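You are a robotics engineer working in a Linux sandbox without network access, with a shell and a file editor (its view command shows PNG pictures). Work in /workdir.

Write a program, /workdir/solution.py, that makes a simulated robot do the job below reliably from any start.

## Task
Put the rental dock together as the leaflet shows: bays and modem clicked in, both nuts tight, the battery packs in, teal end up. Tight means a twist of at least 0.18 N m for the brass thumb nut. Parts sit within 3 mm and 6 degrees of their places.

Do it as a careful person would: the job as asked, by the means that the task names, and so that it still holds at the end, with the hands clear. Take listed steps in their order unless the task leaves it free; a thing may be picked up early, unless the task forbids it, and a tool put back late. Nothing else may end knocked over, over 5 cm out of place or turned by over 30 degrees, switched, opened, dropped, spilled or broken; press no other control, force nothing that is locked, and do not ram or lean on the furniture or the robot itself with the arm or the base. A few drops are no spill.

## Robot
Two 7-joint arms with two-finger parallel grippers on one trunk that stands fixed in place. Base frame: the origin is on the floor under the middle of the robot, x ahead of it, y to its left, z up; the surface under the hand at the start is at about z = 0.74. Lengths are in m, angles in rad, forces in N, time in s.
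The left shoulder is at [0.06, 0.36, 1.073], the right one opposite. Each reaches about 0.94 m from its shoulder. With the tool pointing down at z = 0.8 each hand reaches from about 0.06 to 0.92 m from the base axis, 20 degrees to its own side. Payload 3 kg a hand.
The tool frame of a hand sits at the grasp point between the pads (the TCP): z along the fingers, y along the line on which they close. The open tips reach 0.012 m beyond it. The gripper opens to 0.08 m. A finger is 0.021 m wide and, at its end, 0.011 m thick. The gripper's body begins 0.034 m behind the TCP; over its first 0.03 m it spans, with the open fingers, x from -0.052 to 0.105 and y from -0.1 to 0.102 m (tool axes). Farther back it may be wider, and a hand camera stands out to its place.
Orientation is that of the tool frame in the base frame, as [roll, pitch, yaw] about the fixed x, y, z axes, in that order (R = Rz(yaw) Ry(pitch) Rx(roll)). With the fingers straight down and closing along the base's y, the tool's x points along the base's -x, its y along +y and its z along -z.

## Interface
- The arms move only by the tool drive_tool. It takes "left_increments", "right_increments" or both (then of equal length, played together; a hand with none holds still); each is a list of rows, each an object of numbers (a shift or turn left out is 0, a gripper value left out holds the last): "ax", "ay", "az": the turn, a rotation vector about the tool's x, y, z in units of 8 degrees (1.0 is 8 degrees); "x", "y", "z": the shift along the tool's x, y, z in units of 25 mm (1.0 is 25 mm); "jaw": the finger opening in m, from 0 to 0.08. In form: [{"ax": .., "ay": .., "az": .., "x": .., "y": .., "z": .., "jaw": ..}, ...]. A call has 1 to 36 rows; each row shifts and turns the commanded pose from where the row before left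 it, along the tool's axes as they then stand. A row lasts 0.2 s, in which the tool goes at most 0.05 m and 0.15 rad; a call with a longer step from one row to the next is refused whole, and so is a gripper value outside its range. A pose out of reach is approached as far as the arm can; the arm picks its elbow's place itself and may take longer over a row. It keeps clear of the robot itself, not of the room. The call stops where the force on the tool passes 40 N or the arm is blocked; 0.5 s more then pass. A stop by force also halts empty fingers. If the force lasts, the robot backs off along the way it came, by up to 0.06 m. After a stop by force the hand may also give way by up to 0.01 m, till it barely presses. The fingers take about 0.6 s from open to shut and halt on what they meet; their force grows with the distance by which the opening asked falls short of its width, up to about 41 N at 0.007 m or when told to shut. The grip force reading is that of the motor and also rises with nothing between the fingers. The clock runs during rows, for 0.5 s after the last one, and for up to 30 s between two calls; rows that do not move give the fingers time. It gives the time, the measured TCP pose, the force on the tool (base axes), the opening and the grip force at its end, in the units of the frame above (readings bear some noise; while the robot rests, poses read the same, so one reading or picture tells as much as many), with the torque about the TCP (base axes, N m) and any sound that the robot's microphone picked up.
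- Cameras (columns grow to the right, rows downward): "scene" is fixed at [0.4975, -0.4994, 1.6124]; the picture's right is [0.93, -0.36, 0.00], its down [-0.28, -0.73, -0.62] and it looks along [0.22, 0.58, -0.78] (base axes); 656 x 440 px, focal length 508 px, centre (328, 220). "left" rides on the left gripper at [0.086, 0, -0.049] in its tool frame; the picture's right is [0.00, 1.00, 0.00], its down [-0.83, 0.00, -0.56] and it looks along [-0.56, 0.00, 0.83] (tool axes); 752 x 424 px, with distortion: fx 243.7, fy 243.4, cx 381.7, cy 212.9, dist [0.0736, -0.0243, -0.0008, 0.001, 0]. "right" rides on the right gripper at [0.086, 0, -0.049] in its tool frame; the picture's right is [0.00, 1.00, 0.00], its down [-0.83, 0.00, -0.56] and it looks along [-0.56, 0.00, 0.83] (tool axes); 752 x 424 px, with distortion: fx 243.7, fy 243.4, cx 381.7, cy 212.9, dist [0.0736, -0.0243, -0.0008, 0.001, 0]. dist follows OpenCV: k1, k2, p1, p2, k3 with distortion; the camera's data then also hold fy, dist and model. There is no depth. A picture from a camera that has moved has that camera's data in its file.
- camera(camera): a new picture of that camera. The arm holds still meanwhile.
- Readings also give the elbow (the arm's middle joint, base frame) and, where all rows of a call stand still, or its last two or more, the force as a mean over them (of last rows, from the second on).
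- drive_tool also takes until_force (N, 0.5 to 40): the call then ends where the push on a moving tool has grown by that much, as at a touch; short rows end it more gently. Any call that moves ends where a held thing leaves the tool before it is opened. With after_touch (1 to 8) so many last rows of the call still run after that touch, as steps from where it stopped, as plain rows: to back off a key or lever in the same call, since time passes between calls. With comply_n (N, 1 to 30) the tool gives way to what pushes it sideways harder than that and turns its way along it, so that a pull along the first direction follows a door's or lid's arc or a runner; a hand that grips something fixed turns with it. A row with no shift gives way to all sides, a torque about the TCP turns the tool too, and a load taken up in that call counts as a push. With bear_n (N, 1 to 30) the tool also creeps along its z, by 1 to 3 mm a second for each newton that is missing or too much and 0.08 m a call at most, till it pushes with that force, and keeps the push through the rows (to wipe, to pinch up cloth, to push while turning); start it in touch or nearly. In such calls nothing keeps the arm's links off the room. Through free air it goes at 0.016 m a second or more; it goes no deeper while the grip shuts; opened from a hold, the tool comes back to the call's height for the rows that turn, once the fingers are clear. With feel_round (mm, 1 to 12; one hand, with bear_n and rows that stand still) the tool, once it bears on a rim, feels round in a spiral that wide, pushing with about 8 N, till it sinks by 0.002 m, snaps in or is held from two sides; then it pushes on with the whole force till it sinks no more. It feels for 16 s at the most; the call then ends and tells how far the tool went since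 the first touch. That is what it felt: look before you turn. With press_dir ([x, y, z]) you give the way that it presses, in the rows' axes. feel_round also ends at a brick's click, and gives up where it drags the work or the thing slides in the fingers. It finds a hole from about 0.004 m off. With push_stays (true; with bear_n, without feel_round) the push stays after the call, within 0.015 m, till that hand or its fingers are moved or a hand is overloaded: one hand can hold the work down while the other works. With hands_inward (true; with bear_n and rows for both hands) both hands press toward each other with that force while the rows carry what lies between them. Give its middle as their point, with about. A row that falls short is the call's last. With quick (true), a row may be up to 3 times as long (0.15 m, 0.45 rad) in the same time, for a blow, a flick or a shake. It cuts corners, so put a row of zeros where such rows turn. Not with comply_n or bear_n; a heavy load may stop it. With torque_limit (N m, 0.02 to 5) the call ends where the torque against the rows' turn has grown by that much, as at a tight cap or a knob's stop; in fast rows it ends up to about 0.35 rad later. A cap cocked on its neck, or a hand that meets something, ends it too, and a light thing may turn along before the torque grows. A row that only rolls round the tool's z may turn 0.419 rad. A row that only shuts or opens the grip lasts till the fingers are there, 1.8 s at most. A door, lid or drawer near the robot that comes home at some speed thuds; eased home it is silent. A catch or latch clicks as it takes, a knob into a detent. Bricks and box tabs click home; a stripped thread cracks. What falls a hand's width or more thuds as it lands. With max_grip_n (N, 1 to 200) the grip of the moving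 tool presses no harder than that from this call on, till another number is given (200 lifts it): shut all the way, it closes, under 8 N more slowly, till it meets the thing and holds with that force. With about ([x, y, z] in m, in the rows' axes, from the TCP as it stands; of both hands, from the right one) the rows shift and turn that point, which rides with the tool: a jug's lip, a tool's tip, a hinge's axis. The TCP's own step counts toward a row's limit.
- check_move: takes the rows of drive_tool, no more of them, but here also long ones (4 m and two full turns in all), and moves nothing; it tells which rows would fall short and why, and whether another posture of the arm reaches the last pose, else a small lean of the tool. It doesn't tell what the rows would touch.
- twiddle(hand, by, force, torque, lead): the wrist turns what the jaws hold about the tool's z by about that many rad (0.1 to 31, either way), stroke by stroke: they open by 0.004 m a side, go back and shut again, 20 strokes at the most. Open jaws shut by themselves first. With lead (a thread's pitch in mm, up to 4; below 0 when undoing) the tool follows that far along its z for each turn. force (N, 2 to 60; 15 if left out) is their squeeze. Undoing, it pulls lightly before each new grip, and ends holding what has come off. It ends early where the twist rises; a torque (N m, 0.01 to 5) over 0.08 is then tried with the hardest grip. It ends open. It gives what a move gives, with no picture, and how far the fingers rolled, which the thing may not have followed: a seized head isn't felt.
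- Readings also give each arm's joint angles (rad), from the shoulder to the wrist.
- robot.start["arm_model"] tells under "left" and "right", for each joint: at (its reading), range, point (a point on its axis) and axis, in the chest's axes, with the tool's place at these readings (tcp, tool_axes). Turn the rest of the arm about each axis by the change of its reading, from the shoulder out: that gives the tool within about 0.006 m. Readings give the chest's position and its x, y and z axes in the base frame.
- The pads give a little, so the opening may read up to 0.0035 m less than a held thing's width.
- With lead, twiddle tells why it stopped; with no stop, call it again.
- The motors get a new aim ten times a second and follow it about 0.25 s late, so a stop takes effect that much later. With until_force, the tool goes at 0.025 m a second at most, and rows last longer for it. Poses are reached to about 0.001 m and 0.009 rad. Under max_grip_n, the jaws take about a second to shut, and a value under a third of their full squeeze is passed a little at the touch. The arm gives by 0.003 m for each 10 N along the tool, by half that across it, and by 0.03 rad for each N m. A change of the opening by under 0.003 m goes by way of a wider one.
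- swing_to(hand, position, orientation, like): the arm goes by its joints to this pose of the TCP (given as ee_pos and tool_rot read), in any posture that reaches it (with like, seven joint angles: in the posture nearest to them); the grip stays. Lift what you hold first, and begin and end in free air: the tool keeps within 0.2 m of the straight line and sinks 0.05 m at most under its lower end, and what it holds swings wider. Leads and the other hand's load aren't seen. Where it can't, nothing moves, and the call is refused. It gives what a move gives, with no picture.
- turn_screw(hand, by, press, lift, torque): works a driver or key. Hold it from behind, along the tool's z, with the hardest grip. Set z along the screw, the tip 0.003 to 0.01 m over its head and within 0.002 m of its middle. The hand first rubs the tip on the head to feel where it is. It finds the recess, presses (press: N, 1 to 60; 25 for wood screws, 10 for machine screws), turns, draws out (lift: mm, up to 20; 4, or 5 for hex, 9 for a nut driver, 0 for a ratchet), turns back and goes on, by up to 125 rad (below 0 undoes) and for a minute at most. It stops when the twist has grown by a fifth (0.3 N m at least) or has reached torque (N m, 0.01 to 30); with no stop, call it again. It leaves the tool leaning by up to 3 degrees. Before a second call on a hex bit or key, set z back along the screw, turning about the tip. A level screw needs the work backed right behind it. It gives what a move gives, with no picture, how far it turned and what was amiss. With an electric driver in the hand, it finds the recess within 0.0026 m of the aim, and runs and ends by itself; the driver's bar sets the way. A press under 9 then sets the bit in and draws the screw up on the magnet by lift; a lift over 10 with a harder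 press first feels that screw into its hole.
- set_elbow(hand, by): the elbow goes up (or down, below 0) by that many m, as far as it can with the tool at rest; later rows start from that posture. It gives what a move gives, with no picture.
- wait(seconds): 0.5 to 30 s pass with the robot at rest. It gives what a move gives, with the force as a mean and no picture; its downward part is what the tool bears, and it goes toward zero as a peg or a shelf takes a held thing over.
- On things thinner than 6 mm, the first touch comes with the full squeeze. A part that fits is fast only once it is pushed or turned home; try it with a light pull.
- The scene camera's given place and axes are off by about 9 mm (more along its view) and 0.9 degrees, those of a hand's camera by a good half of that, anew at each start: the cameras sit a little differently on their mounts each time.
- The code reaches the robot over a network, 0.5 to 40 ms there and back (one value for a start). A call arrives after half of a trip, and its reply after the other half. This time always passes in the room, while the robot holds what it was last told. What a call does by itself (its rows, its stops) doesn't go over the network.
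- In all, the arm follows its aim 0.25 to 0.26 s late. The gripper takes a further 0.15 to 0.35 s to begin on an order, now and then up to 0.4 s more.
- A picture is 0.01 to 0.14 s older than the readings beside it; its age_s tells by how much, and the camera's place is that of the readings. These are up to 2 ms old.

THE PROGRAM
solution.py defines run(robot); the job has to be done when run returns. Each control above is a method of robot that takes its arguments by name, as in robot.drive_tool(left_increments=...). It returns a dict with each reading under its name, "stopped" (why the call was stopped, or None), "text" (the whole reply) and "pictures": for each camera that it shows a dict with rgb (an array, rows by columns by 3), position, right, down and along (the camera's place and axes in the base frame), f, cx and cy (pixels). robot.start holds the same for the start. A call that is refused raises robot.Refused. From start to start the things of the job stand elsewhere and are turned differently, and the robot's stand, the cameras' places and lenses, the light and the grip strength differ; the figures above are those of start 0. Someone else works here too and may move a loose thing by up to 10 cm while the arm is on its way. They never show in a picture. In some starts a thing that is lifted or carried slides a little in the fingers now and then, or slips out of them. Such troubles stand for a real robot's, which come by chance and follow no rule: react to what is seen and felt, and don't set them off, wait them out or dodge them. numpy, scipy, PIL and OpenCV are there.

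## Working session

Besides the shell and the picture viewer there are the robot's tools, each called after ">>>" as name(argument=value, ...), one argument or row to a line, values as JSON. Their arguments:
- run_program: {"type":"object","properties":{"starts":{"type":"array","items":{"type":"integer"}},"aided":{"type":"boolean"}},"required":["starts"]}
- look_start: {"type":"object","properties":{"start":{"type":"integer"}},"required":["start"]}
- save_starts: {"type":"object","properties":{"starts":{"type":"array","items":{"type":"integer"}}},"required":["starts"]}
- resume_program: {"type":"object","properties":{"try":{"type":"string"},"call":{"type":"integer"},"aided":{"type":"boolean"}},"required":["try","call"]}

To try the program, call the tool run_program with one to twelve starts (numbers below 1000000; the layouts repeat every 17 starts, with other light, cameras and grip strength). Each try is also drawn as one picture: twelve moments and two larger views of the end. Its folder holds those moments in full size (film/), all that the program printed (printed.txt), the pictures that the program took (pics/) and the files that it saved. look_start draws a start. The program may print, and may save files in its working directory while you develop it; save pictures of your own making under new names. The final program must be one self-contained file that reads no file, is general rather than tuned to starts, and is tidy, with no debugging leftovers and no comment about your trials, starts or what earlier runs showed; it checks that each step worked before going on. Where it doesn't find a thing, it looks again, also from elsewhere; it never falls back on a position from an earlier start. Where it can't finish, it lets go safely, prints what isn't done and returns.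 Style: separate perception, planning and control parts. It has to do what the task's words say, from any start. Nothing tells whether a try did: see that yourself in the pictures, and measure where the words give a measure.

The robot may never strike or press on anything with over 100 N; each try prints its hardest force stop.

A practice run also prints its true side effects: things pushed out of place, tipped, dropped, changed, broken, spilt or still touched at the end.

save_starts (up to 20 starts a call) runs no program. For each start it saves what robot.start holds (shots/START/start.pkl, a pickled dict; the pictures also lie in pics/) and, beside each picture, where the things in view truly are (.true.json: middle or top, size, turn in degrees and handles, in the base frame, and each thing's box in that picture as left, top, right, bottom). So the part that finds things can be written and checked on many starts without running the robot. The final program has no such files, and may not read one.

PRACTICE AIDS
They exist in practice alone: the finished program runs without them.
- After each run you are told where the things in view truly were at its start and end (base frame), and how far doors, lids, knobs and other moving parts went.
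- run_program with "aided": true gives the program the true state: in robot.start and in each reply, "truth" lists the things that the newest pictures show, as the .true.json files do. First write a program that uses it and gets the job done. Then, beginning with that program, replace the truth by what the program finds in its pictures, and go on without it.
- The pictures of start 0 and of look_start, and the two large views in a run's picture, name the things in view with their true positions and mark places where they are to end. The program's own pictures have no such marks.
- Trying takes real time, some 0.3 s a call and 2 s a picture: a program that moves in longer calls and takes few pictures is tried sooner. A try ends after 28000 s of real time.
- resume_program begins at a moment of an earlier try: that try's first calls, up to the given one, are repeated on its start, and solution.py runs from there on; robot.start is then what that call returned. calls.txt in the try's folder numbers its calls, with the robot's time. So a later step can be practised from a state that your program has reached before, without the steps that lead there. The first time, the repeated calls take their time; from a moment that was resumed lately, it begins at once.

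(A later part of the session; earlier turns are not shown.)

```bash
cd /workdir && wc -l src/*.py && cat src/00_geometry.py src/10_kit.py
```

```text
   75 src/00_geometry.py
  195 src/10_kit.py
  529 src/20_perception.py
  313 src/30_planning.py
  175 src/40_control.py
  312 src/50_job.py
 1599 total
"""Puts the power bank rental dock together.

The file has five parts: geometry, the kit's drawings, perception, planning and control.
The job itself, which ties them together, stands at the end.
"""
from collections import namedtuple
from functools import lru_cache
from heapq import merge
from itertools import groupby, islice, product

import cv2
import numpy as np
from scipy.spatial.transform import Rotation

# ======================================================================================
# Geometry: poses are 4 x 4 matrices, lengths are in metres, angles in radians.
# ======================================================================================

MM = 0.001
X, Y, Z = np.eye(3)


def shift(vector):
    pose = np.eye(4)
    pose[:3, 3] = vector
    return pose


def turn(rotation_vector):
    pose = np.eye(4)
    pose[:3, :3] = cv2.Rodrigues(np.asarray(rotation_vector, float))[0]
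    return pose


def inverse(pose):
    result = np.eye(4)
    result[:3, :3] = pose[:3, :3].T
    result[:3, 3] = -pose[:3, 3] @ pose[:3, :3]
    return result


def apply(pose, points):
    return np.asarray(points) @ pose[:3, :3].T + pose[:3, 3]


def nudge(step):
    """The pose of a small step given as shift and rotation vector."""
    return shift(step[:3]) @ turn(step[3:])


def rotation_between(first, second):
    """Rotation vector, in the first pose's axes, that turns it into the second."""
    return Rotation.from_matrix(first[:3, :3].T @ second[:3, :3]).as_rotvec()


def unit(vectors):
    return vectors / np.maximum(np.linalg.norm(vectors, axis=-1, keepdims=True), 1e-12)


def dot(first, second):
    return np.einsum("...i,...i->...", first, second)


def wrap(angle, period=2 * np.pi):
    return (angle + period / 2) % period - period / 2


def heading(pose):
    return np.arctan2(pose[1, 0], pose[0, 0])


def tilt(pose):
    return np.arccos(np.clip(pose[2, 2], -1, 1))


# ======================================================================================
# The kit's drawings, in millimetres. A shape's origin is the middle of its underside and
# its axes are those of the finished dock: x to the back, y to the left, z up.
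# ======================================================================================

COLOURS = {
    "room": (75, 70, 64), "wood": (178, 134, 88), "table": (135, 77, 36),
    "teal": (48, 122, 103), "circuit": (43, 78, 47), "steel": (150, 146, 138),
    "grey": (140, 133, 128), "yellow": (230, 180, 52), "brass": (140, 106, 40), "knurl": (190, 120, 26),
    "green": (52, 66, 62), "black": (30, 29, 27), "card": (235, 190, 113),
    "shade": (40, 39, 38), "bore": (85, 58, 20), "plug": (100, 85, 70), "hand": (1, 1, 1),
}
MATERIALS = list(COLOURS)

Solid = namedtuple("Solid", "material low high round")
Edges = namedtuple("Edges", "point along first second radius solid")


def box(material, middle, size, bottom, top, round_=False):
    middle, half = np.array(middle, float), np.array(size, float) / 2
    return [Solid(MATERIALS.index(material), np.r_[middle - half, bottom] * MM,
                  np.r_[middle + half, top] * MM, round_)]


def cylinder(material, middle, diameter, bottom, top):
    return box(material, middle, (diameter, diameter), bottom, top, True)


def tube(material, middle, size, wall, bottom, top):
    (x, y), (length, width) = middle, size
    return [solid for side in (-0.5, 0.5) for solid in
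            box(material, (x + side * (length - wall), y), (wall, width), bottom, top)
            + box(material, (x, y + side * (width - wall)), (length, wall), bottom, top)]


def box_edges(solid, spacing, radii):
    """Points along a box's rounded edges, each with the normals of its two faces."""
    middle, half = (solid.low + solid.high) / 2, (solid.high - solid.low) / 2
    axes = np.eye(3)
    for a, sign_b, sign_c in product(range(3), (-1, 1), (-1, 1)):
        span, radius = half[a] - 2.5 * MM, radii[a]
        first, second = sign_b * axes[a - 1], sign_c * axes[a - 2]
        if span > 0.6 * MM:
            for place in np.linspace(-span, span, 2 + int(2 * span / spacing)):
                yield (middle + (first + second) * (half - radius) + place * axes[a],
                       axes[a], first, second, radius)


def cylinder_edges(solid, spacing, radii):
    """Points on a cylinder's rims, and on its axis for the outline of its side."""
    middle, half = (solid.low + solid.high) / 2, (solid.high - solid.low) / 2
    for angle in np.linspace(0, 2 * np.pi, max(10, int(7 * half[0] / spacing)), endpoint=False):
        out = np.array([np.cos(angle), np.sin(angle), 0])
        for face in (Z, -Z):
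            yield middle + (out + face) * (half - radii[0]), np.cross(Z, out), out, face, radii[0]
    span = half[2] - 2.5 * MM
    if span > 0.6 * MM:
        for place, along in product(np.linspace(-span, span, 2 + int(2 * span / spacing)), (Z, -Z)):
            yield middle + place * Z, along, 0 * Z, 0 * Z, half[0]


class Shape:
    """A union of boxes and upright cylinders, with sample points along its edges.

    rounding is the radius of the edges, or three of them for those along x, y and z."""

    def __init__(self, solids, spacing=3.0, rounding=0.3):
        self.materials, self.lows, self.highs, self.rounds = map(np.array, zip(*solids))
        self.low, self.high = self.lows.min(0), self.highs.max(0)
        self.middle, self.size = (self.low + self.high) / 2, self.high - self.low
        samples = [(*edge, index) for index, solid in enumerate(solids) for edge in
                   (cylinder_edges if solid.round else box_edges)(solid, spacing * MM, np.ones(3) * rounding * MM)]
        self.edges = edges = Edges(*map(np.array, zip(*samples)))
        self.corners = edges.point + edges.radius[:, None] * (edges.first + edges.second)


class Part(Shape):
    """A part of the kit. Its hull, of one colour class, is what the search looks for;
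    half_turn says that it is the same when turned by 180 degrees about its z."""

    def __init__(self, name, solids, hull, spacing, rounding, half_turn=True):
        super().__init__(solids, spacing, rounding)
        self.name, self.half_turn = name, half_turn
        self.hull = Shape(hull, max(hull[0].high - hull[0].low) / MM / 4, 0)
        self.round = hull[0].round


class Thing:
    """A shape at a pose in the robot's base frame."""

    def __init__(self, shape, pose):
        self.shape, self.pose = shape, pose

    @property
    def middle(self):
        return apply(self.pose, self.shape.middle)

    @property
    def points(self):
        return apply(self.pose, self.shape.corners)

    @property
    def bottom(self):
        return self.points[:, 2].min()


def at(place, height=0):
    return shift(np.r_[place, height] * MM)


ORIGIN = (0, 0)
BAY_PLACES = [(-15, 45), (-15, 0), (-15, -45)]
STUD_PLACES = [(-15, 95), (-15, -95)]
MODEM_PLACE, SIGN_PLACE = (44, 70), (48.1, 0)
FLOOR, RIM, SOCKET_TOP, MODEM_SOCKET_TOP, STUD_TOP = 12, 46, 23, 20.5, 71
PLATE, HOLDER_TOP, BAY_FLOOR = 6, 26, 8

CASE = Part(
    "case",
    tube("teal", ORIGIN, (130, 230.1), 3.6, 0, RIM) + box("circuit", ORIGIN, (122, 221.7), 1, FLOOR)
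    + [wall for place in BAY_PLACES for wall in tube("steel", place, (77.2, 30.5), 2.5, FLOOR, SOCKET_TOP)]
    + tube("steel", MODEM_PLACE, (12.7, 26.5), 1.8, FLOOR, MODEM_SOCKET_TOP)
    + [solid for place in STUD_PLACES for solid in
       cylinder("brass", place, 13.7, FLOOR, RIM - 0.4) + cylinder("steel", place, 7.5, RIM - 0.4, STUD_TOP - 1.3)],
    box("teal", ORIGIN, (130, 230), 0, RIM), 5, (0, 0, 3.2), half_turn=False)
COVER = Part(
    "cover",
    box("green", (-58.2, 0), (13.8, 230.5), 0, PLATE) + box("green", (43.2, 0), (43.8, 230.5), 0, PLATE)
    + [solid for side in (-1, 1) for solid in
       box("green", (0, side * 22.5), (130.2, 19.3), 0, PLATE)
       + box("green", (0, side * 86.55), (130.2, 57.4), 0, PLATE)]
    + [hole for place in STUD_PLACES for hole in cylinder("black", place, 9.9, PLATE - 1, PLATE + 0.05)]
    + tube("green", SIGN_PLACE, (18, 71), 5, PLATE, HOLDER_TOP)
    + box("black", SIGN_PLACE, (8, 61), PLATE, PLATE + 1),
    box("green", ORIGIN, (130, 230), 0, PLATE), 5, 0.3, half_turn=False)
BAY = Part("bay", tube("grey", ORIGIN, (70.2, 23.3), 1.65, 0, 50) + box("grey", ORIGIN, (68, 21), 0, 2)
           + box("shade", ORIGIN, (64, 16.3), 47.2, 47.3), box("grey", ORIGIN, (70, 23), 0, 50), 2.5, (0.1, 0.1, 2.6))
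MODEM = Part("modem", box("yellow", ORIGIN, (14, 30), 10, 31) + box("plug", ORIGIN, (6, 20.3), 0, 10),
             box("yellow", ORIGIN, (14, 30), 10, 31), 1.5, 1.3)
NUT = Part("nut", cylinder("knurl", ORIGIN, 26.2, 5, 16) + cylinder("brass", ORIGIN, 26.1, 4.95, 16.05)
           + cylinder("brass", ORIGIN, 16.3, 0, 5) + cylinder("bore", ORIGIN, 8.5, -0.05, 16.1),
           cylinder("brass", ORIGIN, 26, 5, 16), 1.5, 0.15)
SIGN_PRINT = [("teal", y, 6.6, 70.7, 83.2) for y in (-14.35, -6.15, 2.05, 10.25)] + [
    ("green", -19.9, 2.5, 93.2, 104.4), ("green", 16.9, 2.4, 93.2, 102.4), ("green", 16.9, 9.9, 102.4, 104.4)]
SIGN = Part("sign", box("card", ORIGIN, (3.1, 56), 0, 110)
            + [mark for face, (ink, y, width, bottom, top) in product((-1, 1), SIGN_PRINT)
               for mark in box(ink, (face, face * y), (1.2, width), bottom, top)],
            box("card", ORIGIN, (3.1, 56), 0, 110), 3, 0.1, half_turn=False)
PACK = Part("pack", box("black", ORIGIN, (61.7, 14.6), 0, 118) + box("teal", ORIGIN, (61.7, 14.6), 118, 120)
            + box("teal", ORIGIN, (52, 14.7), 68, 113), box("black", ORIGIN, (62, 15), 0, 120), 3, 1.2)
KIT = {CASE: 1, COVER: 1, PACK: 3, SIGN: 1, BAY: 3, MODEM: 1, NUT: 2}

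# The work board with its rails and stands, on its table; the origin is the case's place on it.
BOARD_AREA = np.array([[-125, -380], [295, 380]]) * MM
BOARD = Shape(
    box("wood", (85, 0), (420, 760), -8, 0) + box("table", (250, 0), (780, 818), -30, -8)
    + box("wood", (170, 75), (120, 10), 0, 10) + box("wood", (170, -75), (120, 10), 0, 10)
    + tube("wood", (55, 190), (18, 32), 4, 0, 8) + tube("wood", (165, -260), (15, 67), 5, 0, 25)
    + [wall for y in (-180, -235, -290) for wall in tube("wood", (-25, y), (74, 27), 3.5, 0, 28)], 8)


STANDS = {PACK: [at((-25, y)) for y in (-180, -235, -290)], SIGN: [at((165, -260))]}
LEAFLET = Shape(box("card", (405, 0), (200, 800), 0, 300), 50)
BOARD_LEVEL, BOARD_THICKNESS, RAIL_HEIGHT = 0.748, 8 * MM, 10 * MM

# The leaflet's steps. A part goes to a place in the case, or in the part of the step that
# is its host. It meets the first rim at the height entry above that place and is past
# all rims below the height inside; push seats it.
Step = namedtuple("Step", "name part host place entry inside push")
STEPS = (
    [Step(f"bay {n}", BAY, None, at(place, FLOOR), (SOCKET_TOP - FLOOR) * MM, 9 * MM, 25)
     for n, place in enumerate(BAY_PLACES, 1)]
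    + [Step("modem", MODEM, None, at(MODEM_PLACE, FLOOR), (MODEM_SOCKET_TOP - FLOOR) * MM, 7 * MM, 25),
       Step("cover", COVER, None, at(ORIGIN, RIM), (STUD_TOP - RIM) * MM, 3 * MM, 0)]
    + [Step(f"nut {n}", NUT, None, at(place, RIM + PLATE), (STUD_TOP - RIM - PLATE) * MM, 11 * MM, 0)
       for n, place in enumerate(STUD_PLACES, 1)]
    + [Step("sign", SIGN, "cover", at(SIGN_PLACE, PLATE), (HOLDER_TOP - PLATE) * MM, 4 * MM, 0)]
    + [Step(f"pack {n}", PACK, f"bay {n}", at(ORIGIN, BAY_FLOOR), (50 - BAY_FLOOR) * MM, 4 * MM, 0) for n in (1, 2, 3)])
THREAD_LEAD, THREAD_LENGTH = 1.25 * MM / (2 * np.pi), 7.5 * MM

# The gripper in its tool frame: boxes and balls for its body, a finger's thickness from root to tip.
HAND = Shape(box("hand", ORIGIN, (64, 204), -125, -33) + box("hand", ORIGIN, (92, 50), -125, -44)
             + box("hand", (7, 0), (122, 94), -125, -48)
             + box("hand", (89, 0), (42, 32), -110, -49) + box("hand", ORIGIN, (120, 120), -280, -125), 100)
HAND_BALLS, BALL_RADIUS = np.array([(0, y, -74) for y in (-57, -25, 25, 57)]) * MM, 50 * MM
FINGER_PROFILE = [(27, -40, -13), (24, -13, -9), (19, -9, -4), (15.5, -4, 1), (13.5, 1, 6), (12, 6, 12)]
WIDEST = 0.08


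def finger_shape(opening, margin=0):
    """Both fingers, oversize by a margin in millimetres on all but their inner faces."""
    inner = opening / MM / 2
    return Shape([solid for side in (-1, 1) for thickness, back, front in FINGER_PROFILE for solid in
                  box("hand", (0, side * (inner + thickness / 2 + margin)),
                      (21 + 2 * margin, thickness + 2 * margin), back, front + margin)], 100)
```

```bash
cd /workdir && cat src/20_perception.py
```

```text
# ======================================================================================
# Perception: the drawings are fitted to the hand cameras' pictures.
# ======================================================================================

OPPONENT = np.array([[0.25, 0.25, 0.25], [0.707, 0, -0.707], [-0.408, 0.816, -0.408]], np.float32)
PALETTE = np.array(list(COLOURS.values()), np.float32)
HAND_MATERIAL = MATERIALS.index("hand")
UNMODELLED = [MATERIALS.index("room"), MATERIALS.index("table")]
FARTHEST = 0.55  # pictures from farther away than this tell too little


def tone(rgb):
    """Brightness and two colour ratios, all as logarithms."""
    return np.log(np.maximum(rgb, 0) + 6) @ OPPONENT.T


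class Camera:
    """A hand's camera; mount is how it sits compared with what the robot reports."""

    def __init__(self):
        self.mount = np.eye(4)
        self.gain = np.ones(3, np.float32)


class View:
    """One picture, balanced on the board's wood, with the fingers that show in it."""

    def __init__(self, picture, camera, fingers):
        self.camera, self.fingers = camera, fingers
        self.reported = shift(picture["position"])
        axes = np.column_stack([picture["right"], picture["down"], picture["along"]])
        self.reported[:3, :3] = Rotation.from_matrix(axes).as_matrix()
        self.focal = np.array([picture["f"], picture.get("fy", picture["f"])])
        self.centre = np.array([picture["cx"], picture["cy"]]) - 0.5
        self.distortion = np.array(picture.get("dist", np.zeros(5)), float)
        rgb = cv2.GaussianBlur(np.asarray(picture["rgb"], np.float32), (0, 0), 0.6)
        red, green, blue = rgb[::4, ::4].reshape(-1, 3).T
        wood = (red > 60) & (abs(green - 0.76 * red) < 0.1 * red) & (abs(blue - 0.5 * red) < 0.14 * red)
        if wood.sum() > 1500:
            seen = np.array([np.percentile(channel[wood], 70) for channel in (red, green, blue)])
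            camera.gain = (COLOURS["wood"] / seen).astype(np.float32)
        self.rgb = rgb * camera.gain

    @property
    def pose(self):
        return self.reported @ self.camera.mount

    def project(self, points):
        """Pixel places of points; those behind the camera land far outside the picture."""
        local = apply(inverse(self.pose), points)
        depth = np.maximum(local[..., 2], 1e-3)
        x, y = local[..., 0] / depth, local[..., 1] / depth
        k1, k2, p1, p2 = self.distortion[:4]
        r2 = np.minimum(x * x + y * y, 3.6)
        radial = 1 + r2 * (k1 + k2 * r2)
        return self.centre + self.focal * np.stack([x * radial + 2 * p1 * x * y + p2 * (r2 + 2 * x * x),
                                                    y * radial + 2 * p2 * x * y + p1 * (r2 + 2 * y * y)], -1)

    def rays(self, step):
        """Directions through a grid of pixels."""
        height, width = self.rgb.shape[:2]
        grid = np.stack(np.meshgrid(np.arange(0, width, step), np.arange(0, height, step)), -1) + (step - 1) / 2
        flat = cv2.undistortPoints(((grid - self.centre) / self.focal).reshape(-1, 1, 2), np.eye(3), self.distortion)
        return unit(np.dstack([flat.reshape(grid.shape), np.ones(grid.shape[:2])])) @ self.pose[:3, :3].T

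    def contains(self, pixels, border=0):
        height, width = self.rgb.shape[:2]
        return ((pixels >= border) & (pixels <= np.array([width, height]) - 1 - border)).all(-1)


Hits = namedtuple("Hits", "distance material owner solid normal")


def crossings(lows, highs, rays):
    """How far from the origin rays enter and leave the slabs of boxes: by axis, box and ray."""
    reciprocal = (1 / rays.T[:, None]).astype(np.float32, order="C")
    a, b = (corners.T[..., None].astype(np.float32) * reciprocal for corners in (lows, highs))
    return np.minimum(a, b), np.maximum(a, b)


def cast(things, origin, directions):
    """What each ray from the origin meets first."""
    count = len(directions)
    hits = Hits(np.full(count, np.inf), np.zeros(count, int), np.full(count, -1), np.full(count, -1),
                np.tile(Z, (count, 1)))
    for owner, thing in enumerate(things):
        shape, rotation = thing.shape, thing.pose[:3, :3]
        start, rays = (origin - thing.pose[:3, 3]) @ rotation, directions @ rotation + 1e-12
        near, far = crossings(shape.low[None] - start, shape.high[None] - start, rays)
        chosen = np.flatnonzero(near.max(0)[0] < np.minimum(far.min(0)[0], hits.distance))
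        if not len(chosen):
            continue
        rays = rays[chosen]
        near, far = crossings(shape.lows - start, shape.highs - start, rays)
        offsets = (start - (shape.lows + shape.highs) / 2)[:, :2]
        for k in np.flatnonzero(shape.rounds):
            square = dot(rays[:, :2], rays[:, :2])
            closest = -rays[:, :2] @ offsets[k] / square
            radius = (shape.highs[k, 0] - shape.lows[k, 0]) / 2
            half = np.sqrt(np.maximum(closest ** 2 - (offsets[k] @ offsets[k] - radius ** 2) / square, 0))
            near[:2, k], far[:2, k] = closest - half, closest + half
        entry = near.max(0)
        entry[(entry >= far.min(0)) | (entry <= 0)] = np.inf
        distance = entry.min(0)
        nearer = np.flatnonzero(distance < hits.distance[chosen])
        chosen, solid, distance, rays = chosen[nearer], entry[:, nearer].argmin(0), distance[nearer], rays[nearer]
        axis = near[:, solid, nearer].argmax(0)
        normal = -np.eye(3)[axis] * np.sign(rays)
        curved = shape.rounds[solid] & (axis < 2)
        normal[curved, :2] = unit(offsets[solid] + rays[:, :2] * distance[:, None])[curved]
        hits.distance[chosen], hits.material[chosen] = distance, shape.materials[solid]
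        hits.owner[chosen], hits.solid[chosen] = owner, solid
        hits.normal[chosen] = normal @ rotation.T
    return hits


def tone_step(inside, outside, backdrop):
    """The change of tone across edges; between materials, brightness counts only if it differs much.

    Beyond the board, where nothing is modelled, the colours of the backdrop stand in."""
    inner, outer = (PALETTE[hits.material] * (0.65 + 0.35 * np.maximum(hits.normal[:, 2:], -0.4))
                    for hits in (inside, outside))
    step = tone(np.where(np.isin(outside.material, UNMODELLED)[:, None], backdrop, outer)) - tone(inner)
    step[:, 0] *= np.where(inside.material == outside.material, 1, np.clip(2.5 * abs(step[:, 0]) - 0.9, 0, 1))
    return step


# An outline's normals are one pixel long, and longer close up, where the drawings' slack shows.
Outline = namedtuple("Outline", "points pixels normals contrast")
SLACK = 0.4 * MM


def edge_aspect(edges, eye):
    """For edges seen from eye: the way across each in the picture, and how many of its faces show."""
    to_eye = unit(eye[..., None, :] - edges.point)
    across = unit(np.cross(edges.along, to_eye))
    across[dot(across, edges.first + edges.second) < 0] *= -1
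    faces = 1 * (dot(edges.first, to_eye) > 0) + (dot(edges.second, to_eye) > 0) + ~edges.first.any(1)
    return across, faces * (abs(dot(edges.along, to_eye)) < 0.97)


def outline(thing, view, others):
    """The points of a thing's edges that should show in a view, with the colour step there."""
    edges, eye = thing.shape.edges, view.pose[:3, 3]
    across, faces = edge_aspect(edges, apply(inverse(thing.pose), eye))
    corner, crease = edges.first + edges.second, faces[:, None] == 2
    points = apply(thing.pose, edges.point + edges.radius[:, None] * np.where(crease, unit(corner), across))
    keep = (faces > 0) & view.contains(view.project(points), 5) & (np.linalg.norm(points - eye, axis=1) < FARTHEST)
    sharp = apply(thing.pose, edges.point + edges.radius[:, None]
                  * np.where(corner.any(1)[:, None], corner, across))[keep]
    points = points[keep]
    across, along = (vectors[keep] @ thing.pose[:3, :3].T for vectors in (across, edges.along))
    distance = np.linalg.norm(sharp - eye, axis=1)
    aside = across * distance[:, None] / view.focal[0]
    scene = [thing, *others, *view.fingers]
    hits = cast(scene, eye, unit(np.vstack([sharp - aside, sharp + aside]) - eye))
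    inside, outside = map(Hits._make, zip(*(np.split(field, 2) for field in hits)))
    pixels = view.project(points)
    normals = unit(view.project(points + 1e-4 * along) - pixels)[:, ::-1] * (1, -1)
    normals[dot(normals, view.project(points + 1e-4 * across) - pixels) < 0] *= -1
    column, row = np.round(pixels + 4 * normals).astype(int).T
    contrast = tone_step(inside, outside, view.rgb[row, column])
    shows = (inside.owner == 0) & (outside.distance > distance - 5 * MM) & (inside.solid == edges.solid[keep])
    shows &= (outside.material != HAND_MATERIAL) & (np.linalg.norm(contrast, axis=1) > 0.08)
    normals *= np.hypot(1, SLACK * view.focal[0] / distance[:, None])
    return Outline(points[shows], pixels[shows], normals[shows], contrast[shows])


def find_edges(view, line, reach):
    """How far along its normal each outline point finds its colour step, and whether it does."""
    if not len(line.points):
        return np.zeros(0), np.zeros(0, bool)
    places = np.arange(-reach - 1.5, reach + 1.6, 0.5)
    grid = line.pixels[:, None] + places[:, None] * line.normals[:, None]
    sideways = line.normals[:, None, ::-1] * (1, -1)
    profile = sum(cv2.remap(view.rgb, (grid + side * sideways).astype(np.float32), None, cv2.INTER_CUBIC)
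                  for side in (-1, 0, 1)) / 3
    light, tones, places = abs(profile) ** 1.5 @ OPPONENT.T, tone(profile), places[3:-3]
    strength = np.linalg.norm(light[:, 3:-1] - light[:, 1:-3], axis=2)
    before, here, after = strength[:, :-2], strength[:, 1:-1], strength[:, 2:]
    contrast = line.contrast[:, None]
    evidence = dot(tones[:, 6:] - tones[:, :-6], contrast) / dot(contrast, contrast)
    peaks = (here >= before) & (here > after) & (evidence > 0.2)
    merit = np.where(peaks, np.minimum(evidence, 0.8) * here ** (2 / 3), 0) * np.exp(-(places / reach) ** 2)
    rows, best = np.arange(len(merit)), merit.argmax(1)
    before, here, after = before[rows, best], here[rows, best], after[rows, best]
    return places[best] + 0.25 * (before - after) / np.minimum(before - 2 * here + after, -1e-6), peaks[rows, best]


def outlines(things, view, others):
    """The joint outline of things that may hide each other."""
    lines = [outline(thing, view, [other for other in (*things, *others) if other is not thing]) for thing in things]
    return Outline(*map(np.concatenate, zip(*lines)))


def agreement(things, views, others):
    """How many points of the things' outline the pictures confirm, and how many they should."""
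    confirmed = []
    for view in views:
        offsets, found = find_edges(view, outlines(things, view, others), 2)
        confirmed.extend(found & (abs(offsets) < 1.2))
    return sum(confirmed), len(confirmed)


MOUNT_SPREAD = np.array([8 * MM] * 3 + [0.015] * 3)


def refine(things, views, others, spread, reaches=(4, 2, 2), frame=None, cameras=()):
    """Moves things as one, and the mounts of the cameras named, till their outline lies on the edges.

    spread tells how far they may shift along and turn about the axes of frame."""
    frame = shift(things[0].middle) if frame is None else frame
    within, mounts = [inverse(frame) @ thing.pose for thing in things], [camera.mount for camera in cameras]
    stiffness = np.diag(np.concatenate([spread] + [MOUNT_SPREAD] * len(cameras)) ** -2.0)
    state = np.zeros(len(stiffness))
    for reach in reaches:
        gaps, slopes = [], []
        for view in views:
            line = outlines(things, view, others)
            offsets, found = find_edges(view, line, reach)
            points, pixels, normals = line.points[found], line.pixels[found], line.normals[found]
            normals /= dot(normals, normals)[:, None]
            gradient = np.stack([dot(view.project(points + 1e-5 * axis) - pixels, normals) / 1e-5
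                                 for axis in (X, Y, Z)], -1)
            moved = frame @ shift(state[:3])
            movers = [(moved, 1)] + [(view.pose, -(camera is view.camera)) for camera in cameras]
            slopes.append(np.hstack([sign * part @ pose[:3, :3] for pose, sign in movers
                                     for part in (gradient, np.cross(points - pose[:3, 3], gradient))]))
            gaps.append(offsets[found])
        gaps, slopes = np.concatenate(gaps), np.concatenate(slopes)
        step = np.zeros(len(state))
        for scale in np.geomspace(reach, 0.35 * reach, 8):
            weights = 1 / (1 + ((gaps - slopes @ step) / scale) ** 2) ** 2
            information = slopes.T @ (slopes * weights[:, None]) + stiffness
            step = np.linalg.solve(information, slopes.T @ (weights * gaps) - stiffness @ state)
        state += step
        for thing, pose in zip(things, within):
            thing.pose = frame @ nudge(state[:6]) @ pose
        for index, (camera, mount) in enumerate(zip(cameras, mounts), 1):
            camera.mount = mount @ nudge(state[6 * index:6 * index + 6])


def colour_mask(part, rgb):
    """Which pixels have the colours of a part."""
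    red, green, blue = np.moveaxis(rgb + 3, -1, 0)
    greenish, bluish = np.log(green / red), np.log(blue / green)
    if part in (MODEM, NUT):
        return (bluish < -0.6) & (greenish < -0.05) & (greenish > -0.4 + 0.17 * np.minimum(bluish + 0.7, 0))
    if part is PACK:
        return (bluish > -0.36) & ((greenish > 0.45) | (green < 58) & (greenish > -0.24))
    if part is COVER:
        return (greenish > 0.02) & (greenish < 0.55) & (bluish > -0.17) & (green < 120)
    if part is SIGN:
        return (greenish - bluish > 0.22) & (bluish > -0.68) & (greenish > -0.3) & (green > 60) & (greenish < 0.1)
    if part is BAY:
        return (abs(greenish + 0.05) < 0.13) & (bluish > -0.24)
    return greenish > 0.42


class Silhouettes:
    """Scores many poses of a part at once: its colour should lie inside its hull's outline only."""

    CELL = 6

    def __init__(self, part, views, others):
        self.part, self.maps = part, []
        alike = np.flatnonzero(colour_mask(part, PALETTE))
        for view in views:
            rays = view.rays(self.CELL)
            hits = cast([thing for thing in others if thing.shape is not BOARD] + view.fingers,
                        view.pose[:3, 3], rays.reshape(-1, 3))
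            confusing = (np.isin(hits.material, alike) | (hits.material == HAND_MATERIAL)) & (hits.owner >= 0)
            depth = np.where(confusing, 0, hits.distance + 8 * MM).reshape(rays.shape[:2]).astype(np.float32)
            mask = cv2.blur(colour_mask(part, view.rgb).astype(np.float32), (2, 2))
            self.maps.append((view, mask, cv2.erode(depth, np.ones((2, 2)))))

    def _read(self, view, mask, depth, points):
        pixels = view.project(points) + 1
        shows = view.contains(pixels)
        column, row = np.moveaxis(np.where(shows[..., None], pixels, 0).astype(int), -1, 0)
        shows &= np.linalg.norm(points - view.pose[:3, 3], axis=-1) < depth[row // self.CELL, column // self.CELL]
        return mask[row, column], shows

    def presence(self, points):
        """The share of the views that show the part's colour at each point."""
        readings = [self._read(*maps, points) for maps in self.maps]
        return sum(value * shows for value, shows in readings) / (sum(shows for _, shows in readings) + 0.3)

    def score(self, poses, margin):
        edges, total, weight = self.part.hull.edges, np.zeros(len(poses)), np.zeros(len(poses))
        rotations, places = poses[:, :3, :3], poses[:, None, :3, 3]
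        for view, mask, depth in self.maps:
            eyes = ((view.pose[:3, 3] - places) @ rotations)[:, 0]
            distance = np.linalg.norm(eyes - self.part.hull.middle, axis=1)
            across, faces = edge_aspect(edges, eyes)
            pose, edge = np.nonzero((faces == 1) & (distance < FARTHEST)[:, None])
            points, across = (np.einsum("nij,nj->ni", rotations[pose], vectors)
                              for vectors in (edges.point[edge], across[pose, edge]))
            points += places[pose, 0] + edges.radius[edge, None] * across
            aside = across * np.maximum(margin, 2 * distance[pose, None] / view.focal[0])
            (inner, inner_shows), (outer, outer_shows) = (self._read(view, mask, depth, points + side * aside)
                                                          for side in (-1, 1))
            counts = (inner_shows & outer_shows) * np.minimum(0.3 / distance[pose], 1.3) ** 2
            total += np.bincount(pose, counts * (inner - outer), len(poses))
            weight += np.bincount(pose, counts, len(poses))
        return total / np.maximum(weight + 1, len(edges.point) * (0.12 + 0.04 * len(self.maps)))

    def climb(self, pose, spread, frame=None, rounds=6, count=160):
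        """A random search round a pose, narrowing down; returns the best pose and its score."""
        random = np.random.default_rng(0)
        frame = shift(apply(pose, self.part.hull.middle)) if frame is None else frame
        within, best = inverse(frame) @ pose, np.zeros(6)
        for scale in np.geomspace(1, 0.12, rounds):
            steps = best + random.normal(size=(count, 6)) * spread * scale
            steps[0] = best
            moves = np.tile(np.eye(4), (count, 1, 1))
            moves[:, :3, :3], moves[:, :3, 3] = Rotation.from_rotvec(steps[:, 3:]).as_matrix(), steps[:, :3]
            margin = np.clip(scale * max(spread[:3]), 1.5 * MM, 0.3 * np.median(self.part.hull.size))
            scores = self.score(frame @ moves @ within, margin)
            best = steps[scores.argmax()]
        return frame @ nudge(best) @ within, scores.max()


def resting_turns(part):
    """The ways a part's hull can lie."""
    upright, on_x_face, on_y_face = np.eye(4), turn(Y * np.pi / 2), turn(X * np.pi / 2)
    return {CASE: [upright], COVER: [upright], SIGN: [upright, on_x_face],
            NUT: [upright, on_y_face]}.get(part, [upright, on_x_face, on_y_face])


def lookalikes(part, pose):
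    """The poses of a part that give its hull the same place."""
    middle = shift(part.hull.middle)
    axes = {CASE: [0 * Z, Z], COVER: [0 * Z, Z]}.get(part, [0 * Z, X])
    return [pose @ middle @ turn(axis * np.pi) @ inverse(middle) for axis in axes]


def rough_poses(silhouettes, area, levels, count):
    """The best few poses on a grid over an area, for a part resting at one of the levels."""
    part = silhouettes.part
    step = np.clip(np.median(part.hull.size) / 8, 4 * MM, 12 * MM)
    grid = np.stack(np.meshgrid(*(np.arange(low, high, step) for low, high in area.T), [0]), -1).reshape(-1, 3)
    probes = np.array([0 * X] + [X, Y, -X, -Y] * (part in (CASE, COVER))) * 40 * MM
    poses = []
    for lying, level in product(resting_turns(part), set(levels)):
        lying = shift(Z * (level - apply(lying, part.corners)[:, 2].min())) @ lying
        middle = apply(lying, part.hull.middle)
        presence = silhouettes.presence(grid[:, None] + middle[2] * Z + probes).max(1)
        likely = np.argsort(-presence)[:min(500, (presence > 0.4).sum())]
        stands_round = part.round and tilt(lying) < 0.1
        for yaw in [0] if stands_round else np.arange(0, np.pi, np.clip(3 * step / max(part.size), 0.15, 0.3)):
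            batch = np.tile(turn(Z * yaw) @ shift(middle * (-1, -1, 0)) @ lying, (len(likely), 1, 1))
            batch[:, :3, 3] += grid[likely]
            poses.extend(batch)
    if not poses:
        return []
    poses = np.array(poses)
    scores = np.concatenate([silhouettes.score(chunk, step) for chunk in np.array_split(poses, len(poses) // 2000 + 1)])
    middles = poses[:, :3, :3] @ part.hull.middle + poses[:, :3, 3]
    best = []
    while len(best) < count and scores.max() > 0.25:
        best.append(poses[scores.argmax()])
        alike = abs(poses[:, 2, :3] @ best[-1][2, :3]) > 0.7
        scores[alike & (np.linalg.norm(middles - middles[scores.argmax()], axis=1) < 0.02)] = 0
    return best


FREE = np.array([3 * MM, 3 * MM, 3 * MM, 0.05, 0.05, 0.08])
RESTING = np.array([3 * MM, 3 * MM, 1e-6, 1e-6, 1e-6, 0.08])
SLIDING = np.array([0.3 * MM, 0.2 * MM, 4 * MM, 0.003, 0.003, 0.003])
GRIPPED = np.array([3 * MM, 0.2 * MM, 3 * MM, 0.005, 0.08, 0.005])
SEATED = np.array([0.5 * MM, 0.5 * MM, 0.5 * MM, 0.03, 0.03, 0.02])
RESTARTS = np.random.default_rng(0).normal(size=(16, 6)) * np.r_[0, 0, np.linspace(0.7, 2, 14)][:, None]


def share(things, views, others):
    """The part of the things' outline that the pictures confirm."""
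    confirmed, expected = agreement(things, views, others)
    return confirmed / max(expected, 20)


def laid_flat(thing, levels):
    """The thing set exactly on the face and level that it nearly lies on, or None."""
    axis = abs(thing.pose[2, :3]).argmax()
    up = thing.pose[:3, axis] * np.sign(thing.pose[2, axis])
    middle = shift(thing.middle)
    flat = Thing(thing.shape, middle @ turn(unit(np.cross(up, Z)) * np.arccos(min(up[2], 1)))
                 @ inverse(middle) @ thing.pose)
    drop = min(np.array(levels) - flat.bottom, key=abs)
    flat.pose = shift(Z * drop) @ flat.pose
    return flat if abs(drop) < 6 * MM else None


def best_fit(part, pose, views, others, levels):
    """Of the poses that look like the one given, the one that fits the edges best, and its share."""
    results = []
    for rank, guess in enumerate(sorted(lookalikes(part, pose), key=lambda pose: round(tilt(pose)))):
        free = Thing(part, guess)
        refine([free], views, others, FREE, (4, 3, 2))
        flat = laid_flat(free, levels)
        if flat:
            refine([flat], views, others, RESTING, (4, 3, 2))
        for thing, favour in ((flat, 0.06), (free, 0)):
            if thing and thing.bottom > min(levels) - 12 * MM:
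                confirmed, expected = agreement([thing], views, others)
                results.append(((confirmed - (0.4 - favour + 0.02 * rank) * expected), thing,
                                confirmed / max(expected, 20)))
    return max(results, key=lambda result: result[0])[1:] if results else (None, 0)


Sighting = namedtuple("Sighting", "quality thing")


def overlap(first, second):
    """Whether the middle of either thing lies in the other's hull."""
    return any((abs(apply(inverse(a.pose), apply(b.pose, b.shape.hull.middle)) - a.shape.hull.middle)
                < a.shape.hull.size / 2 + 5 * MM).all() for a, b in ((first, second), (second, first)))


def search(part, views, others, area, levels):
    """Sightings of a part that rests at one of the levels in an area."""
    silhouettes = Silhouettes(part, views, others)
    sway = min(0.35, 8 * MM / max(part.size))
    spread = np.array([5 * MM, 5 * MM, 5 * MM, sway, sway, 0.12])
    guesses = rough_poses(silhouettes, area, levels, 4 + 3 * KIT[part])
    sightings = []
    for pose, score in sorted((silhouettes.climb(pose, spread, rounds=4) for pose in guesses), key=lambda c: -c[1]):
        rivals = [quality for quality, thing in sightings if overlap(thing, Thing(part, pose))]
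        if score < 0.45 or len(rivals) > 2 or max(rivals, default=0) > 0.75:
            continue
        thing, confirmed = best_fit(part, silhouettes.climb(pose, spread / 2)[0], views, others, levels)
        if thing:
            outlined = max(silhouettes.score(thing.pose[None], 2 * MM)[0], 0)
            sightings.append(Sighting(np.sqrt(confirmed * outlined), thing))
    return sightings


class World:
    """What is known of the work: the board, the case, the loose parts and those built in."""

    # Shares of confirmed outline: a thing counts as gone; it counts as there; no better fit is sought.
    GONE, SEEN, SURE = 0.3, 0.42, 0.72

    def __init__(self):
        self.board = self.case = None
        self.loose, self.built = [], {}

    def around(self, thing=None):
        return [other for other in (self.board, self.case, *self.built.values(), *self.loose) if other is not thing]

    def host(self, step):
        return self.built[step.host] if step.host else self.case

    def goal(self, step):
        """Where a step's part is to sit; a host that is the same half turned counts as facing like the case."""
        host = self.host(step).pose
        yaw = heading(self.case.pose) + wrap(heading(host) - heading(self.case.pose), np.pi)
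        return shift(host[:3, 3]) @ turn(Z * yaw) @ step.place

    def missing(self):
        known = [thing.shape for thing in self.around()]
        return [part for part, count in KIT.items() if known.count(part) < count]

    def spot_case(self, views):
        """Finds the case roughly anywhere in front of the robot."""
        sightings = search(CASE, views, [], np.array([[0.4, -0.5], [1.0, 0.5]]), [BOARD_LEVEL])
        if sightings:
            self.case = max(sightings, key=lambda sighting: sighting.quality).thing
            if self.case.pose[0, 0] < 0:
                self.case.pose = self.case.pose @ turn(Z * np.pi)
            self.board = Thing(BOARD, self.case.pose)
        return bool(sightings)

    def calibrate(self, views, wider_views):
        """Finds the case and the cameras' mounts together, from views all round the case."""
        cameras = list(dict.fromkeys(view.camera for view in views))
        spread = np.array([0.02, 0.02, 0.01, 0.0005, 0.0005, 0.1])
        self.case.pose = shift(np.r_[self.case.pose[:2, 3], BOARD_LEVEL]) @ turn(Z * heading(self.case.pose))
        for camera in cameras:
            own = [view for view in views if view.camera is camera]
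            refine([self.case], own, [], spread, (14, 10, 7, 5, 3, 3, 2, 2), cameras=[camera])
        refine([self.case], views + wider_views, [], spread, (3, 2, 2), cameras=cameras)
        self.board.pose = self.case.pose
        return all(share([self.case], [view for view in views if view.camera is camera], []) > 0.55
                   for camera in cameras)

    def expect_in_stands(self):
        self.loose = [Thing(part, self.board.pose @ place) for part, places in STANDS.items() for place in places]

    def follow(self, thing, views, spreads=(RESTING,), frame=None):
        """Fits a thing anew near its last pose, the case with all that is built into it.

        Each further spread has to fit clearly better. Tells whether the pictures show the thing there."""
        group = [thing, *self.built.values()] if thing is self.case else [thing]
        others = [other for other in self.around() if other not in group]
        frame, results = shift(thing.middle) if frame is None else frame, []
        for (rank, spread), step in product(enumerate(spreads), RESTARTS[:3 if thing is self.case else None]):
            moved = frame @ nudge(step * spread) @ inverse(frame)
            trial = [Thing(member.shape, moved @ member.pose) for member in group]
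            refine(trial, views, others, spread, (9, 5, 3, 2) if results else (4, 2, 2), moved @ frame)
            results.append((share(trial, views, others) * (1 if results else 1.05) - 0.1 * rank, trial))
            if max(result[0] for result in results) > self.SURE - 0.1 * rank:
                break
        confirmed, trial = max(results, key=lambda result: result[0])
        if confirmed > self.SEEN:
            for member, fitted in zip(group, trial):
                spin = rotation_between(member.pose, fitted.pose)[2] * member.shape.round
                member.pose = fitted.pose @ turn(Z * -spin)
        return confirmed > self.SEEN

    def drop_absent(self, views):
        """Forgets the loose things that the pictures should show but do not."""
        for thing in list(self.loose):
            confirmed, expected = agreement([thing], views, self.around(thing))
            if expected >= 30 and confirmed < self.GONE * expected and not self.follow(thing, views):
                self.loose.remove(thing)

    def take_stock(self, views):
        """Checks what is known against the pictures and searches them for what is missing."""
        self.drop_absent(views)
        level = self.board.pose[2, 3]
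        area = self.board.pose[:2, 3] + BOARD_AREA + [[-0.03], [0.03]]
        for group in ([COVER], [PACK, SIGN], [BAY], [MODEM, NUT]):
            sightings = [sighting for part in group if part in self.missing() for sighting in
                         search(part, views, self.around(), area, [level, level + RAIL_HEIGHT * (part is COVER)])]
            for quality, thing in sorted(sightings, key=lambda sighting: -sighting.quality):
                taken = any(overlap(thing, other) for other in self.loose)
                if quality > self.SEEN and thing.shape in self.missing() and not taken:
                    self.loose.append(thing)
```

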